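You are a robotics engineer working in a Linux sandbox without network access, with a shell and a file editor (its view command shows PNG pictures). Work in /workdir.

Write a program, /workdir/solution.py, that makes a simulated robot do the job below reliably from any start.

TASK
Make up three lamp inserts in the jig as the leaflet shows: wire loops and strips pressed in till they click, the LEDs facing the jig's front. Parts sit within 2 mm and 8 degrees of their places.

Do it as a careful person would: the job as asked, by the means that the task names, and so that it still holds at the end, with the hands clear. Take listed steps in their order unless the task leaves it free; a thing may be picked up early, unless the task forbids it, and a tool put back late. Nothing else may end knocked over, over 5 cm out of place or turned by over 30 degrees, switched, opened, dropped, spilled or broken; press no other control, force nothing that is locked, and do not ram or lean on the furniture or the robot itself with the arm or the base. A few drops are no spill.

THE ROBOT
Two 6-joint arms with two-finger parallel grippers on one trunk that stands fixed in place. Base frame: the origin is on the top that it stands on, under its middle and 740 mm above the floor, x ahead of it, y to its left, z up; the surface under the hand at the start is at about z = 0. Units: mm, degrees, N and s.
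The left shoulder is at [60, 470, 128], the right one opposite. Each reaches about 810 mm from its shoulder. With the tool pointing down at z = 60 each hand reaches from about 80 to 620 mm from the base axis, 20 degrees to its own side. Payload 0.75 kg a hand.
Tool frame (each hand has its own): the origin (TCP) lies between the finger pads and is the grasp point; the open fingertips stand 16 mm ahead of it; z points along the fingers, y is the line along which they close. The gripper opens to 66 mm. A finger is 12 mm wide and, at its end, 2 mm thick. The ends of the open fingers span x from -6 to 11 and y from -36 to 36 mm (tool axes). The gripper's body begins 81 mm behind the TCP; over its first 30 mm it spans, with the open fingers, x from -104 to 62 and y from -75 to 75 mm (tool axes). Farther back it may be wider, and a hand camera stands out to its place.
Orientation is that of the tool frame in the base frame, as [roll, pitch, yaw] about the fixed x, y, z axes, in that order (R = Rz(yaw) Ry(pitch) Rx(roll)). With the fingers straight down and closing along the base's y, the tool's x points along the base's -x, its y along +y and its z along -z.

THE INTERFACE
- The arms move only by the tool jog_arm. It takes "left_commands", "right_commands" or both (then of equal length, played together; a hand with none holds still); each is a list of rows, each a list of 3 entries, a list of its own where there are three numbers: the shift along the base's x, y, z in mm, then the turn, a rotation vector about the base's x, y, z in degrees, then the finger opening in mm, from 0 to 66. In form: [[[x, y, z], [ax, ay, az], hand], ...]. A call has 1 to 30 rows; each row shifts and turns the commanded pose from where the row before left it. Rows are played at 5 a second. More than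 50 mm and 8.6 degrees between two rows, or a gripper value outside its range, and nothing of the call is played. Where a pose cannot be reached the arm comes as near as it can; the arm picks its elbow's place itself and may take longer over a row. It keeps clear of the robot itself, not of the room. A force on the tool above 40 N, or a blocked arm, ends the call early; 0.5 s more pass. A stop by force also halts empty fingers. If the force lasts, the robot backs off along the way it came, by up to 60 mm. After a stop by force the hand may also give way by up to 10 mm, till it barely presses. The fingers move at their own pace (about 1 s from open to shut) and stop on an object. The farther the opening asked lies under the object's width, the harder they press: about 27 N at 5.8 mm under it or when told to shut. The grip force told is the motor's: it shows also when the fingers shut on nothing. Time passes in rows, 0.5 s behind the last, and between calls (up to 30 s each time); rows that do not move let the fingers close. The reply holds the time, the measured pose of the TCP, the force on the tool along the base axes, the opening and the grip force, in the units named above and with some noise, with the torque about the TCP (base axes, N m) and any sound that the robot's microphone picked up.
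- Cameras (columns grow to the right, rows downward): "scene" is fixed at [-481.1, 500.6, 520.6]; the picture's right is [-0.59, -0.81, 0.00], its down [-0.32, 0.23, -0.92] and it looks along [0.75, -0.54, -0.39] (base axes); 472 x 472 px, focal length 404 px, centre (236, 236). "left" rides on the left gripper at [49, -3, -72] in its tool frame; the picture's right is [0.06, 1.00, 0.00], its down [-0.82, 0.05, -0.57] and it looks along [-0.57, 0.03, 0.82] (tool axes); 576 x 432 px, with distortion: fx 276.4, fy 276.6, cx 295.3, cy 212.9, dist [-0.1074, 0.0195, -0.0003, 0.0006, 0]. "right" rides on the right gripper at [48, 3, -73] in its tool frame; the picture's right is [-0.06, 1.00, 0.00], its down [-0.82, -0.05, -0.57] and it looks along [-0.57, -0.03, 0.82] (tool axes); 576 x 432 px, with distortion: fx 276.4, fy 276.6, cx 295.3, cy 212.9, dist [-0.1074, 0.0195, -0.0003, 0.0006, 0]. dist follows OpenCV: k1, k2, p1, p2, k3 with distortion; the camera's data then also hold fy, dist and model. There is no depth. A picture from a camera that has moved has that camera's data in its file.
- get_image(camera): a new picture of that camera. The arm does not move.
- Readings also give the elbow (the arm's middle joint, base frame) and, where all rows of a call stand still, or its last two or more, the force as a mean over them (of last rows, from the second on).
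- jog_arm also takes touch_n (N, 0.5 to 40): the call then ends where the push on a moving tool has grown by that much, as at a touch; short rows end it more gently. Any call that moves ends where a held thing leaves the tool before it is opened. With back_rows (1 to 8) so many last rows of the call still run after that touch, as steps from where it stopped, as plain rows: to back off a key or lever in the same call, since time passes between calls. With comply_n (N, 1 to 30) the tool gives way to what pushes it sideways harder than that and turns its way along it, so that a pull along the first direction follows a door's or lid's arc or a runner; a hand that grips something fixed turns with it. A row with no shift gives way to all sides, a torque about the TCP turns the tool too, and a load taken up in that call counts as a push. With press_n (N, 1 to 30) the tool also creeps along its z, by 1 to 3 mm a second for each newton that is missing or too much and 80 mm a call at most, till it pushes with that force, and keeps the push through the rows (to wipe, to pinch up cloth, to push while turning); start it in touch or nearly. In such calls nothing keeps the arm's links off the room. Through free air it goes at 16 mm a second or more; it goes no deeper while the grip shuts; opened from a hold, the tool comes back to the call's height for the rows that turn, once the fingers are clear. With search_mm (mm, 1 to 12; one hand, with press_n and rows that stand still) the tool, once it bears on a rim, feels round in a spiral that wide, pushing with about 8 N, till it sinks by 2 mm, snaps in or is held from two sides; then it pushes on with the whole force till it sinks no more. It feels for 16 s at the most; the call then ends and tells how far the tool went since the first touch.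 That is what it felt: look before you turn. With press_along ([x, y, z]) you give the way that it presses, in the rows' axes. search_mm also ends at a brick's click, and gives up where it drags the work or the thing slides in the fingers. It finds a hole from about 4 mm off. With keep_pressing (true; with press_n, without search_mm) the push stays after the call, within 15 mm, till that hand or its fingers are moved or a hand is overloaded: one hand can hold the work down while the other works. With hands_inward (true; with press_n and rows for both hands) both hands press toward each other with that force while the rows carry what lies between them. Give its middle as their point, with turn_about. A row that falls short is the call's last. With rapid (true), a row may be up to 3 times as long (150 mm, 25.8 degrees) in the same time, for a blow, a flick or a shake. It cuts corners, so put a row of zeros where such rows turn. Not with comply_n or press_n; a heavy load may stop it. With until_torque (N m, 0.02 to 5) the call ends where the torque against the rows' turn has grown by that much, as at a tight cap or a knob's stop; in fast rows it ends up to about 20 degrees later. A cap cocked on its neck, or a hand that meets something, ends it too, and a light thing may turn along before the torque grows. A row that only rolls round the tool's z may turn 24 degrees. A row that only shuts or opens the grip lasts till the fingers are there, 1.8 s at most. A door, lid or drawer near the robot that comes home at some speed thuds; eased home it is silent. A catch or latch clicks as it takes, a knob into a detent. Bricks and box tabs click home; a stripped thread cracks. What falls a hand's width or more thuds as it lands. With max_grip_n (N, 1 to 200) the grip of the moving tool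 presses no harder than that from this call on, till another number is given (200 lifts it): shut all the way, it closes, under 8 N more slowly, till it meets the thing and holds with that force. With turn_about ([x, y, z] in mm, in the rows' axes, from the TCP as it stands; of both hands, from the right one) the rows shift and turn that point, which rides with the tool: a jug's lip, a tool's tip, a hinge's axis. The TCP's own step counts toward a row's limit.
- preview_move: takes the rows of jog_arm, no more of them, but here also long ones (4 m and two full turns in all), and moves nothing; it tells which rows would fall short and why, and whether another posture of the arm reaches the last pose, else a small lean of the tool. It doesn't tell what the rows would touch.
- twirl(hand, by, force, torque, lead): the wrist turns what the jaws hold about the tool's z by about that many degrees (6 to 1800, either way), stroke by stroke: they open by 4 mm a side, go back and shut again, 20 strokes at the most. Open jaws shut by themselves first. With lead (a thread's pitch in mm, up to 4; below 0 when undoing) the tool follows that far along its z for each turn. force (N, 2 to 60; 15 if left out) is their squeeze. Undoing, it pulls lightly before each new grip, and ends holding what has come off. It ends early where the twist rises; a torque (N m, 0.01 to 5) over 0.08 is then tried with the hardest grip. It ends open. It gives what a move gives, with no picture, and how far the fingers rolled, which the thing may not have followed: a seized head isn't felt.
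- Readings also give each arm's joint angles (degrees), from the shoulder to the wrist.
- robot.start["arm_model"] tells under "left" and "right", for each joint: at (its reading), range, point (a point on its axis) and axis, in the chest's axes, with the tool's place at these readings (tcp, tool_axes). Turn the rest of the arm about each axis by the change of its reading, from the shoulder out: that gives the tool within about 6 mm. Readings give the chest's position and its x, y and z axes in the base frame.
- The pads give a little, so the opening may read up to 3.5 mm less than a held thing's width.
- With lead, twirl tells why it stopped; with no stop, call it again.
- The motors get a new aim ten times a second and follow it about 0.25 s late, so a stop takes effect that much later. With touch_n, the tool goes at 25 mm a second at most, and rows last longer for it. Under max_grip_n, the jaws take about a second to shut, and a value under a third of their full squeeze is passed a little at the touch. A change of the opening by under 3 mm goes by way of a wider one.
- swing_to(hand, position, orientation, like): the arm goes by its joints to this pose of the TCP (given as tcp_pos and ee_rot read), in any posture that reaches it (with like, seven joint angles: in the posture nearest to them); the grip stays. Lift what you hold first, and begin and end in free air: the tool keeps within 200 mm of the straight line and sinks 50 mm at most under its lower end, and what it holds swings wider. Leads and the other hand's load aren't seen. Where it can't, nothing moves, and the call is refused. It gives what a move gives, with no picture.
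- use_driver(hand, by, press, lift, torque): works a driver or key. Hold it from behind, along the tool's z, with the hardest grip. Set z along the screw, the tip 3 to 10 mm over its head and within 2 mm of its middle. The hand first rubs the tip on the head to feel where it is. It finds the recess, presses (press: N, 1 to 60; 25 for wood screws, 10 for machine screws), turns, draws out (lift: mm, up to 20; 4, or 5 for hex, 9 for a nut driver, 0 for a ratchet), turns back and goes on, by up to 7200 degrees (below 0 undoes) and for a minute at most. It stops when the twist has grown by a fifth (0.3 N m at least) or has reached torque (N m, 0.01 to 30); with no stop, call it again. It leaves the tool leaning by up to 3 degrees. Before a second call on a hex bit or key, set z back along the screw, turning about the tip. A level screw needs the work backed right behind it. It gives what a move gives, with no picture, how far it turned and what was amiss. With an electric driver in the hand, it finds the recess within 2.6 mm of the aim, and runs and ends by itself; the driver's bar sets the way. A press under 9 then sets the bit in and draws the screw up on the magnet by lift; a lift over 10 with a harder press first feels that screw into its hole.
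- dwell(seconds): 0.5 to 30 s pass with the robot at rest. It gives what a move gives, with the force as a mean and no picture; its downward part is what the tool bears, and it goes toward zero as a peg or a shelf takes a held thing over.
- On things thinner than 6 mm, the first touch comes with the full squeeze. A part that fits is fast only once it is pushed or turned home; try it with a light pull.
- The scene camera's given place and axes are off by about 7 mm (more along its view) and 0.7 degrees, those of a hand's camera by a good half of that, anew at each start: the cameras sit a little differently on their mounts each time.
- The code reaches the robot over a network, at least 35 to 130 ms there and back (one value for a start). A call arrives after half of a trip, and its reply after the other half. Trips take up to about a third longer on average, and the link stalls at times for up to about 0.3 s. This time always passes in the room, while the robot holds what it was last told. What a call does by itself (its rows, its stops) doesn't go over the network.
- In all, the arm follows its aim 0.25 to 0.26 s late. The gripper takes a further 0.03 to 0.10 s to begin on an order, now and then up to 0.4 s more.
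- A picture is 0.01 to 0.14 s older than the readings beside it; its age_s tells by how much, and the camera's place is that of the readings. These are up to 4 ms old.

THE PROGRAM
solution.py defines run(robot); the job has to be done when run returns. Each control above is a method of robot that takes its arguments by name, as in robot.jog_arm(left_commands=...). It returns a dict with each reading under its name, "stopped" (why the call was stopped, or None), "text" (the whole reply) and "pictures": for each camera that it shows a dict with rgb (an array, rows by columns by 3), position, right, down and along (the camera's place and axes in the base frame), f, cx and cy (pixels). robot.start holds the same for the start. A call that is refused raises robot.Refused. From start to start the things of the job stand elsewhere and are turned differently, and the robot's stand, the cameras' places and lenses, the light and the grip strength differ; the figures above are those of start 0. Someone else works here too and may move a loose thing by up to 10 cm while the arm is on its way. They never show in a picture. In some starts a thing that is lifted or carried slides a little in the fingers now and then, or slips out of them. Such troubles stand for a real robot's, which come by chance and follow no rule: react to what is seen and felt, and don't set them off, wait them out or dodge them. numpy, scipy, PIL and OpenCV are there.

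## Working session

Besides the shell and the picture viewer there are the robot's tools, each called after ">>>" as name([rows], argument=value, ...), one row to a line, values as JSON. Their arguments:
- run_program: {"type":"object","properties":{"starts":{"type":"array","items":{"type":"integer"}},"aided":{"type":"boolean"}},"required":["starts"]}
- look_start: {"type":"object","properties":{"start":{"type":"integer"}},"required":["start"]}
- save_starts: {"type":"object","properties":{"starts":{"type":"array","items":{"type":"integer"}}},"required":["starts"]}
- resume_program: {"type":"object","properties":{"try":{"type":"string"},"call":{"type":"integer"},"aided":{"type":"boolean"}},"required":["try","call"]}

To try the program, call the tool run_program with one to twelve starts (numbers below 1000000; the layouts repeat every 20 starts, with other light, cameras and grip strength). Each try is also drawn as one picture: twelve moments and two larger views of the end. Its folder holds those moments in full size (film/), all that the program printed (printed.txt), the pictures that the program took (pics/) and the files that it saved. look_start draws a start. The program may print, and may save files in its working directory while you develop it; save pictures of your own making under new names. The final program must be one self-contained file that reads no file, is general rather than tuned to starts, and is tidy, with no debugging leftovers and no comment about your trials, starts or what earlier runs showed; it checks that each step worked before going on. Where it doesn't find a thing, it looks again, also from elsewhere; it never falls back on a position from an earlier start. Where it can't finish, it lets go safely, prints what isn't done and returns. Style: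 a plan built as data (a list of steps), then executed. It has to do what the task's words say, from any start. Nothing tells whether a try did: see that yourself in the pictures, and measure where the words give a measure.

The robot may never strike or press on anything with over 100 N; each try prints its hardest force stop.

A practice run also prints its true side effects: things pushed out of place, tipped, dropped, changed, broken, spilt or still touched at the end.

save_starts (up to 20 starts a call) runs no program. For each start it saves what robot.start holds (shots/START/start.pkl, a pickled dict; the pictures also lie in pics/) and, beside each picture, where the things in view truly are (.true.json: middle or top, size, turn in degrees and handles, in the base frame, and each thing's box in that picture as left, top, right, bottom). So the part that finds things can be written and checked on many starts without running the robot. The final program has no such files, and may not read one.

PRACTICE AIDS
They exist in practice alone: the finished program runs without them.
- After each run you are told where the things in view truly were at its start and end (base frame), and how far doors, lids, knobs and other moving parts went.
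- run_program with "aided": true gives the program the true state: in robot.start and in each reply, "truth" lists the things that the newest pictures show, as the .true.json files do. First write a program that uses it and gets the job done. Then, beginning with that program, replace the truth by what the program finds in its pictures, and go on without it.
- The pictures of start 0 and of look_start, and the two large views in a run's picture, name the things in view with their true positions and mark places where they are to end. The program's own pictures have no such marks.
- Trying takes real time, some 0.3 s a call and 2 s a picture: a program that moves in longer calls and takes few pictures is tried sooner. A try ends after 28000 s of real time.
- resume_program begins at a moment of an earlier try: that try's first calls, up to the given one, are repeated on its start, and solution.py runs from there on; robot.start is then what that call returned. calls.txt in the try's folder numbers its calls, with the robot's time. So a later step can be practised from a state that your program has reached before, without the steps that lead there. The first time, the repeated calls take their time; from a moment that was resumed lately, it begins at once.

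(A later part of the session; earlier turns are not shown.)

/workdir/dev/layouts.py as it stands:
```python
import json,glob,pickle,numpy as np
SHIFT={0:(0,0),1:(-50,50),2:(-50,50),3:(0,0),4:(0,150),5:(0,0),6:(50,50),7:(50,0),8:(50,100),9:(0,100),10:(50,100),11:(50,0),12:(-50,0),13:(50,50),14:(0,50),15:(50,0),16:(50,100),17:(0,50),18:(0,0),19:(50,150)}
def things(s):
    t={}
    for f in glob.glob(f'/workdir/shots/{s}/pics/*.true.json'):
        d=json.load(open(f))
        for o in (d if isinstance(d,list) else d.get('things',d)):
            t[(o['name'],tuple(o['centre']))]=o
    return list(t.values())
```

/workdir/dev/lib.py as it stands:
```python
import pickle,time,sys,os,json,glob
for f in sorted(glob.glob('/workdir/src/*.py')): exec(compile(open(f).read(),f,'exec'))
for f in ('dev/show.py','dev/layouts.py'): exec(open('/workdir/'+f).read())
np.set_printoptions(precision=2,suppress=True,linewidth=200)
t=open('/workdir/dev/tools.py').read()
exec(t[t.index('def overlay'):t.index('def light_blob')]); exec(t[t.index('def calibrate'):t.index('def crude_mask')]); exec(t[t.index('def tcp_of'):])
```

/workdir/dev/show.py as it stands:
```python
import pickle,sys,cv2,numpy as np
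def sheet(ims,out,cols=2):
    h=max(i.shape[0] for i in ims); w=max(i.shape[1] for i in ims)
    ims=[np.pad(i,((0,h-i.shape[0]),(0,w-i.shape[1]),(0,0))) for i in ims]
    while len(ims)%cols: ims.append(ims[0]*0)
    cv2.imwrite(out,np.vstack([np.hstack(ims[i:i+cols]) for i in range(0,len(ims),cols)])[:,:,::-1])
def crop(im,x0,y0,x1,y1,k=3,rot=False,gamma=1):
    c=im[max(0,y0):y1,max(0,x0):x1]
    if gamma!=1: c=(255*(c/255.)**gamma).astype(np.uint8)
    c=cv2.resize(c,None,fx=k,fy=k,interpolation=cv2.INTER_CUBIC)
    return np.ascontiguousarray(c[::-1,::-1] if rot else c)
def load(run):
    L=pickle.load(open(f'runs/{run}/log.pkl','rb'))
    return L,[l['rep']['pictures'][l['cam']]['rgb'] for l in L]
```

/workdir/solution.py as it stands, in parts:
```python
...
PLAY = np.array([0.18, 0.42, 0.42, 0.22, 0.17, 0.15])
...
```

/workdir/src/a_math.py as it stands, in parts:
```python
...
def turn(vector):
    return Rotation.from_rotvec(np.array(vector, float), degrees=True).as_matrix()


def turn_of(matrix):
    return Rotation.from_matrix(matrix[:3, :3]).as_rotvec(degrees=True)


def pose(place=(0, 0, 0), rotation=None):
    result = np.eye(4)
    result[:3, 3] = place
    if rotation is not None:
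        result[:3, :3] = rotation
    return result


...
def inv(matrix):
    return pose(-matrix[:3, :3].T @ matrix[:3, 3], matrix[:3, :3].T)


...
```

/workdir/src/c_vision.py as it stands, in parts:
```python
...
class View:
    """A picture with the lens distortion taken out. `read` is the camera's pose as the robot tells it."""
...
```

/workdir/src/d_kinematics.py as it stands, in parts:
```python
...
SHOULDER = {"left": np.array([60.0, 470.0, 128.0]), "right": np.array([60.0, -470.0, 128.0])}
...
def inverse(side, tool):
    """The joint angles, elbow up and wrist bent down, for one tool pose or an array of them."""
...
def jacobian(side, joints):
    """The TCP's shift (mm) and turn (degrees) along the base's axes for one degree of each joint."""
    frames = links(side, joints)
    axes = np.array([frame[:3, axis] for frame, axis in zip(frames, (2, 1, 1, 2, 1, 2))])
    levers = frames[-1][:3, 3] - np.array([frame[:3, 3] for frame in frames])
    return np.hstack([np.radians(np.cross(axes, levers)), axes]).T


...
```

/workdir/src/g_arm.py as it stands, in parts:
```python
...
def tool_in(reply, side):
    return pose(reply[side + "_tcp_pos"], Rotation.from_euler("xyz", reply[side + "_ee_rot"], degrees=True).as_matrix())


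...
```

View /workdir/view/a.png

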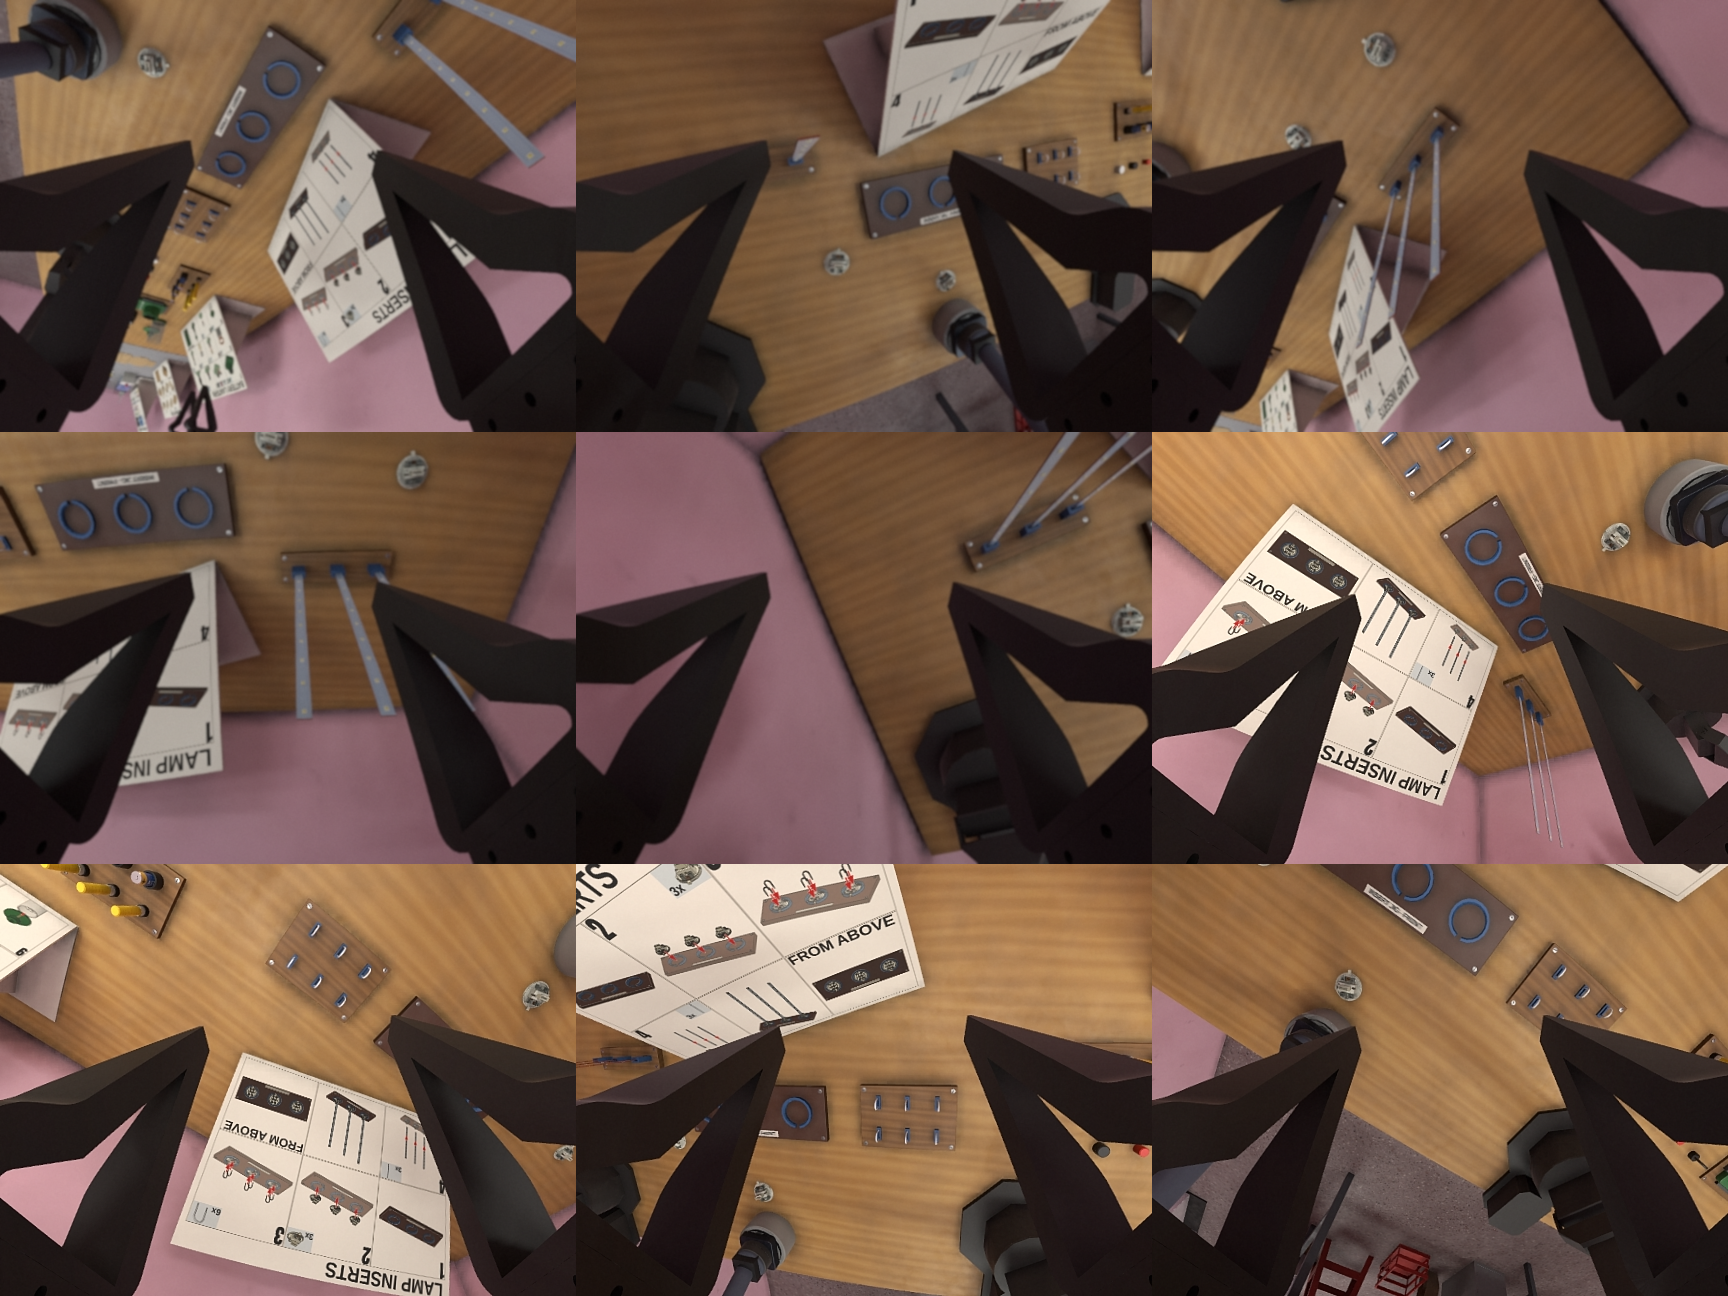

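```bash
cd /workdir; cat > /tmp/b.py <<'E'
exec(open('dev/lib.py').read())
# command minus reading, against the direction of the last motion
rows=[]
for run in sorted(glob.glob('runs/00[78]_*')):
    L=pickle.load(open(run+'/log.pkl','rb')); cmd={}; sl={}
    for n,k,r in L[1:]:
        if n=='swing_to':
            cmd[k['hand']]=pose(k['position'],Rotation.from_euler('xyz',k['orientation'],degrees=True).as_matrix()); sl[k['hand']]=np.zeros(6)
        if n=='jog_arm':
            for s in cmd:
                if s+'_commands' in k:
                    q=inverse(s,cmd[s])
                    for sh,tu,_ in k[s+'_commands']:
                        cmd[s]=pose(cmd[s][:3,3]+sh,turn(tu)@cmd[s][:3,:3]); q2=inverse(s,cmd[s]); sl[s]=np.clip(sl[s]+q2-q,-PLAY,PLAY); q=q2
                    last=s; rd=inverse(s,tool_in(r,s))
        if n=='get_image':
            rd2=inverse(last,tool_in(r,last)) if last+'_tcp_pos' in r else inverse(last,View(r['pictures'][last]).read@inv(inv(tool_in(L[0][2],last))@View(L[0][2]['pictures'][last]).read))
            rows.append((run[-2:],last,q-rd,rd2-rd,sl[last]/PLAY,jacobian(last,q)[2]))
for x in rows[:27]: print(x[0],x[1][0],x[2],x[3],x[4],x[5])
A=np.array([x[2] for x in rows]);S=np.array([x[4] for x in rows]);G=np.array([x[5] for x in rows])
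for j in range(6):
    M=np.c_[np.ones(len(A)),S[:,j],G[:,j],S[:,j]*abs(G[:,j])]; c=np.linalg.lstsq(M,A[:,j],rcond=None)[0]; print(j,c,(A[:,j]-M@c).std())
E
OMP_NUM_THREADS=1 python3 /tmp/b.py
```

```text
t1 l [-0.45 -0.74 -0.99  0.11  0.13  0.04] [-0.21  0.18 -0.26  0.04  0.19 -0.11] [-1. -1. -1. -1. -1. -1.] [-0.   -5.91 -5.52 -0.03 -0.76  0.  ]
t1 l [ 0.29 -0.59 -0.24 -0.05 -0.15  0.22] [-0.17 -0.11  0.18  0.25 -0.03 -0.22] [ 1.   -0.14  1.    1.   -1.    1.  ] [-0.   -6.6  -6.76  0.03 -1.77  0.  ]
t1 l [ 0.27 -0.77 -0.18 -0.05 -0.02 -0.16] [-0.13  0.01 -0.03  0.01  0.07 -0.16] [ 1. -1.  1. -1.  1. -1.] [-0.   -4.48 -4.84 -0.04 -0.06  0.  ]
t1 l [-0.56 -0.16 -1.29  0.14  0.06 -0.59] [ 0.05  0.07 -0.08 -0.08  0.07 -0.11] [-1.  1. -1.  1.  1. -1.] [-0.   -5.62 -4.83  0.02 -0.06  0.  ]
t1 l [-0.35 -0.5  -0.05  0.42 -0.37 -0.91] [ 0.19 -0.15  0.12 -0.08 -0.03  0.18] [ 1. -1.  1. -1. -1. -1.] [-0.   -4.49 -6.64 -0.01 -1.84  0.  ]
t1 r [ 0.31 -0.3  -0.87 -0.04 -0.31 -0.41] [ 0.03  0.24 -0.29  0.01  0.06  0.03] [ 1.  1. -1. -1. -1. -1.] [ 0.   -5.79 -5.5  -0.02 -0.7   0.  ]
t1 r [-0.49 -0.98  0.12  0.06  0.   -0.29] [ 0.03  0.15 -0.15 -0.03 -0.02  0.09] [-1. -1.  1.  1.  1. -1.] [ 0.   -4.44 -4.86  0.02 -0.07  0.  ]
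t1 r [-0.35 -0.4  -0.01  0.01 -0.36 -0.27] [ 0.33 -0.14  0.17 -0.1  -0.07  0.38] [-1.    1.    1.   -0.84 -1.   -1.  ] [ 0.   -6.62 -6.76 -0.02 -1.76  0.  ]
t1 r [ 0.41 -0.35 -1.11 -0.04  0.27 -0.16] [ 0.35 -0.1   0.07 -0.07  0.03  0.34] [ 1.  1. -1.  1.  1. -1.] [ 0.   -6.64 -5.78  0.03 -0.97  0.  ]
t0 l [ 0.18 -1.16  0.09  0.04  0.18  0.2 ] [ 0.13  0.1  -0.03  0.02  0.12  0.23] [ 1. -1.  1.  1.  1.  1.] [-0.   -5.84 -5.49  0.01 -0.74  0.  ]
t0 l [ 0.35 -0.88 -0.35 -0.12 -0.02  0.59] [-0.1   0.33 -0.42  0.08  0.17 -0.11] [ 1.   -0.87  1.   -1.   -1.    1.  ] [-0.   -6.56 -6.78 -0.02 -1.81  0.  ]
t0 l [ 0.21 -0.77 -0.27 -0.06 -0.01 -0.36] [ 0.    0.03  0.04  0.02 -0.08  0.02] [ 1. -1.  1.  1.  1. -1.] [-0.   -4.44 -4.85  0.01 -0.06  0.  ]
t0 l [-0.32 -0.02 -1.4   0.01  0.03 -0.44] [-0.04 -0.02  0.07  0.02 -0.05 -0.03] [-1.  1. -1. -1.  1. -1.] [-0.   -5.61 -4.83 -0.03 -0.06  0.  ]
t0 l [ 0.28 -0.59 -0.02  0.01 -0.22 -0.37] [-0.39  0.14  0.03  0.29 -0.18 -0.41] [ 1. -1.  1.  1. -1. -1.] [ 0.   -4.5  -6.63  0.02 -1.83  0.  ]
t0 r [ 0.47 -0.76 -0.83 -0.02  0.37 -0.16] [ 0.08 -0.19  0.22 -0.03 -0.08  0.12] [ 1.   -1.    0.94 -1.   -1.   -1.  ] [ 0.   -5.72 -5.49 -0.01 -0.71  0.  ]
t0 r [-0.59 -0.74 -0.24  0.01  0.18 -0.06] [ 0.   -0.18  0.18  0.03  0.04 -0.01] [-1. -1.  1.  1.  1. -1.] [ 0.   -4.48 -4.82  0.02 -0.05  0.  ]
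t0 r [-0.2  -0.41  0.02 -0.16 -0.19 -0.22] [-0.46 -0.18  0.29  0.26 -0.18 -0.51] [-1.    1.    1.   -0.25 -1.   -1.  ] [ 0.   -6.67 -6.76 -0.02 -1.76  0.  ]
t0 r [ 0.    0.08 -1.74  0.11  0.46 -0.44] [-0.21 -0.34  0.43  0.   -0.1  -0.16] [ 1.  1. -1. -1.  1.  1.] [ 0.   -6.62 -5.76 -0.03 -0.96  0.  ]
11 l [-0.46 -1.15  0.13  0.02  0.12  0.14] [-0.15  0.07 -0.15  0.05  0.18 -0.09] [-1. -1.  1.  1.  1.  1.] [-0.   -5.84 -5.5   0.   -0.74  0.  ]
11 l [ 0.4  -1.04 -0.04 -0.25 -0.22  0.16] [ 0.03 -0.24  0.29 -0.08 -0.24  0.09] [ 1. -1.  1. -1. -1.  1.] [-0.   -6.56 -6.79 -0.03 -1.81  0.  ]
11 l [ 0.48 -0.95 -0.86 -0.09  0.27 -0.3 ] [-0.05 -0.03  0.02  0.07  0.02 -0.1 ] [ 1. -1. -1. -1.  1. -1.] [-0.   -4.49 -4.85 -0.01 -0.1   0.  ]
11 l [-0.42 -0.18 -1.05 -0.02  0.04 -0.56] [-0.06  0.17 -0.29 -0.04  0.17 -0.02] [-1.    1.   -1.   -0.67  1.   -1.  ] [-0.   -5.59 -4.81 -0.   -0.04  0.  ]
11 l [ 0.23 -0.4   0.01  0.14 -0.27 -0.56] [ 0.51 -0.09  0.04 -0.4  -0.02  0.45] [ 1. -1.  1.  1. -1. -1.] [ 0.   -4.48 -6.64  0.02 -1.83  0.  ]
11 r [ 0.39 -0.41 -0.76 -0.02 -0.25 -0.5 ] [ 0.08  0.16 -0.14 -0.13  0.04  0.06] [ 1.  1. -1.  1. -1. -1.] [ 0.   -5.8  -5.5   0.01 -0.71  0.  ]
11 r [-0.8  -0.75 -0.58  0.    0.49 -0.59] [ 0.01  0.01  0.01 -0.07  0.03 -0.01] [-1. -1.  1. -1.  1. -1.] [ 0.   -4.43 -4.85 -0.02 -0.07  0.  ]
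11 r [-0.22 -0.26 -0.06  0.22 -0.47 -0.11] [ 0.37 -0.02  0.03 -0.23 -0.03  0.31] [-1.  1.  1.  1. -1. -1.] [ 0.   -6.65 -6.75  0.03 -1.76  0.  ]
11 r [ 0.16 -0.1  -1.58  0.19  0.53 -0.13] [ 0.28  0.21 -0.23 -0.12  0.18  0.3 ] [ 1.  1. -1. -1.  1.  1.] [ 0.   -6.64 -5.78  0.   -0.98  0.  ]
0 [-0.06  0.33  0.    0.  ] 0.18209355199917082
1 [-0.2  -0.18  0.07  0.1 ] 0.20696073453569913
2 [ 0.12 -0.06  0.13  0.11] 0.2827226478667359
3 [ 0.02 -0.04  6.   -3.39] 0.11110677437570254
4 [ 0.12 -0.03  0.12  0.16] 0.19261784468342333
5 [-0.04  0.32  0.    0.  ] 0.24926180811431659
```

```bash
cd /workdir; cat > /tmp/b.py <<'E'
exec(open('dev/lib.py').read())
for run in sorted(glob.glob('runs/00[78]_*'))[:3]:
    L=pickle.load(open(run+'/log.pkl','rb'))
    m0={s:inv(tool_in(L[0][2],s))@View(L[0][2]['pictures'][s]).read for s in SHOULDER}
    print(run)
    for n,k,r in L[1:]:
        if n=='get_image':
            s=k['camera']; c=View(r['pictures'][s]).read; T=tool_in(prev,s)
            jq=np.array(prev[s+'_joint angles'])[[0,1,3,4,5,6]]
            print(s[0],'base shift',c[:3,3]-(T@m0[s])[:3,3],'rot',turn_of(c[:3,:3]@(T@m0[s])[:3,:3].T),'ik-joints',inverse(s,T)-jq, 'cam-joints',inverse(s,c@inv(m0[s]))-jq,r['pictures'][s]['age_s'])
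        else: prev=r
print([x for x in r],{k:v for k,v in r['pictures'][s].items() if k!='rgb'},r['text'])
E
OMP_NUM_THREADS=1 python3 /tmp/b.py
```

```text
runs/007_start1
l base shift [-0.64 -0.97  0.36] rot [ 0.11  0.04 -0.09] ik-joints [-119.19   -0.12    0.21   -1.2    -0.19   -0.41] cam-joints [-119.4     0.06   -0.05   -1.15    0.     -0.53] 0.044
l base shift [-0.72  0.03 -0.37] rot [ 0.12 -0.06  0.1 ] ik-joints [-80.37  -0.13   0.07   1.26   0.06 300.43] cam-joints [-80.53  -0.24   0.25   1.51   0.02 300.21] 0.053
l base shift [-0.2  -0.54  0.12] rot [0.02 0.06 0.04] ik-joints [-19.62  -0.09   0.19  -1.39  -0.06  90.61] cam-joints [-19.75  -0.08   0.16  -1.38   0.01  90.45] 0.051
l base shift [ 0.27 -0.2   0.05] rot [0.   0.09 0.14] ik-joints [-98.8   -0.11   0.14   0.43  -0.08 -88.81] cam-joints [-98.75  -0.04   0.06   0.36  -0.01 -88.92] 0.044
l base shift [-0.7   0.54 -0.06] rot [ 0.02 -0.07  0.  ] ik-joints [   0.3    -0.05    0.1    -1.35   -0.03 -298.97] cam-joints [   0.48   -0.2     0.22   -1.43   -0.06 -298.79] 0.043
r base shift [0.43 1.09 0.16] rot [-0.    0.01 -0.  ] ik-joints [ 0.07 -0.15  0.18  0.01 -0.03  0.1 ] cam-joints [ 0.1   0.09 -0.11  0.02  0.03  0.13] 0.041
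r base shift [0.54 0.64 0.03] rot [-0.01 -0.03 -0.07] ik-joints [ 0.02 -0.12  0.15  0.03 -0.04  0.05] cam-joints [ 0.05  0.03  0.01 -0.01 -0.05  0.14] 0.052
r base shift [-1.4   1.17 -0.15] rot [ 0.1   0.01 -0.03] ik-joints [-0.07 -0.08  0.11  0.08  0.01 -0.01] cam-joints [ 0.26 -0.22  0.27 -0.02 -0.06  0.37] 0.024
r base shift [-2.13  0.17  0.17] rot [-0.01  0.03 -0.  ] ik-joints [-0.04 -0.12  0.15  0.06  0.03  0.  ] cam-joints [ 0.31 -0.22  0.22 -0.01  0.06  0.35] 0.024
runs/008_start0
l base shift [ 0.84  0.22 -0.29] rot [ 0.19  0.04 -0.09] ik-joints [-119.97   -0.12    0.21    0.42   -0.09    0.08] cam-joints [-119.84   -0.02    0.17    0.43    0.03    0.31] 0.044
l base shift [ 0.86 -1.28  0.37] rot [0.07 0.05 0.02] ik-joints [-80.6   -0.11   0.2   -0.59  -0.08 298.78] cam-joints [-80.7    0.22  -0.22  -0.52   0.09 298.67] 0.023
l base shift [ 0.35  0.02 -0.34] rot [ 0.02 -0.01 -0.01] ik-joints [-19.56  -0.11   0.07   0.61  -0.06  91.56] cam-joints [-19.55  -0.08   0.11   0.63  -0.14  91.58] 0.039
l base shift [-0.15 -0.08 -0.19] rot [ 0.01 -0.02 -0.  ] ik-joints [-99.63  -0.07   0.09  -1.14  -0.07 -89.84] cam-joints [-99.67  -0.09   0.16  -1.12  -0.12 -89.87] 0.033
l base shift [ 1.04 -0.88 -0.52] rot [ 0.06 -0.02  0.07] ik-joints [  -0.41   -0.12    0.12    0.82    0.   -300.04] cam-joints [  -0.8     0.01    0.15    1.11   -0.17 -300.44] 0.028
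r base shift [-0.81 -0.51 -0.11] rot [ 0.04 -0.03 -0.04] ik-joints [-0.   -0.13  0.12 -0.02 -0.09  0.05] cam-joints [ 0.08 -0.33  0.34 -0.05 -0.17  0.17] 0.043
r base shift [-0.83 -0.64 -0.02] rot [-0.01  0.05  0.03] ik-joints [ 0.02 -0.14  0.14 -0.06  0.    0.09] cam-joints [ 0.02 -0.32  0.32 -0.04  0.05  0.08] 0.025
r base shift [ 0.49 -2.23 -0.45] rot [ 0.03 -0.06  0.06] ik-joints [ 0.   -0.1   0.08  0.04  0.06  0.07] cam-joints [-0.46 -0.28  0.37  0.31 -0.12 -0.43] 0.02
r base shift [ 0.7  -2.   -0.07] rot [ 0.   -0.04 -0.05] ik-joints [-0.08 -0.03  0.09  0.1   0.03 -0.07] cam-joints [-0.29 -0.37  0.51  0.11 -0.07 -0.24] 0.021
runs/008_start11
l base shift [-0.62 -0.32  0.4 ] rot [ 0.1   0.02 -0.04] ik-joints [-119.07   -0.14    0.24    0.06   -0.1     0.54] cam-joints [-119.22   -0.06    0.08    0.11    0.08    0.45] 0.083
l base shift [-0.73  0.54  0.04] rot [-0.15 -0.12 -0.08] ik-joints [-80.75  -0.08   0.04  -0.42  -0.01 300.17] cam-joints [-80.73  -0.33   0.34  -0.51  -0.25 300.26] 0.09
l base shift [-0.27 -0.09  0.09] rot [ 0.06 -0.01  0.08] ik-joints [-20.21  -0.15   0.11  -0.08  -0.12  90.16] cam-joints [-20.25  -0.19   0.13  -0.01  -0.11  90.07] 0.081
l base shift [ 0.06 -0.61  0.49] rot [ 0.02  0.06 -0.05] ik-joints [-98.81  -0.12   0.22  -0.17  -0.1  -89.24] cam-joints [-98.87   0.05  -0.06  -0.21   0.07 -89.26] 0.083
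l base shift [-0.43  1.11  0.24] rot [-0.14 -0.07 -0.03] ik-joints [  -0.33   -0.06    0.09    0.45   -0.06 -299.88] cam-joints [   0.18   -0.15    0.13    0.04   -0.08 -299.43] 0.085
r base shift [ 0.21  0.75 -0.13] rot [-0.11 -0.06 -0.03] ik-joints [-0.03 -0.05  0.09  0.04 -0.04  0.02] cam-joints [ 0.06  0.11 -0.05 -0.09  0.01  0.08] 0.072
r base shift [ 0.04 -0.1  -0.03] rot [-0.08 -0.01 -0.01] ik-joints [ 0.05 -0.08  0.13 -0.03 -0.05  0.13] cam-joints [ 0.06 -0.07  0.14 -0.1  -0.02  0.12] 0.097
r base shift [-0.91  1.53 -0.01] rot [-0.05 -0.05  0.03] ik-joints [ 0.01 -0.06  0.09 -0.01  0.06  0.13] cam-joints [ 0.38 -0.08  0.13 -0.24  0.03  0.44] 0.091
r base shift [-1.17  1.19 -0.25] rot [-0.16  0.02 -0.05] ik-joints [ 0.01 -0.05  0.11 -0.01  0.03  0.01] cam-joints [ 0.29  0.16 -0.12 -0.13  0.21  0.31] 0.076
['stopped', 'text', 'taken', 'truth', 'pictures'] {'position': array([ 224. , -103.2,  428.2]), 'right': array([ 0.6 , -0.79, -0.14]), 'down': array([-0.71, -0.6 ,  0.38]), 'along': array([-0.38, -0.13, -0.92]), 'f': 276.4, 'cx': 295.3, 'cy': 212.9, 'fy': 276.6, 'dist': array([-0.11,  0.02, -0.  ,  0.  ,  0.  ]), 'model': 'radial', 'age_s': 0.076} taken
```

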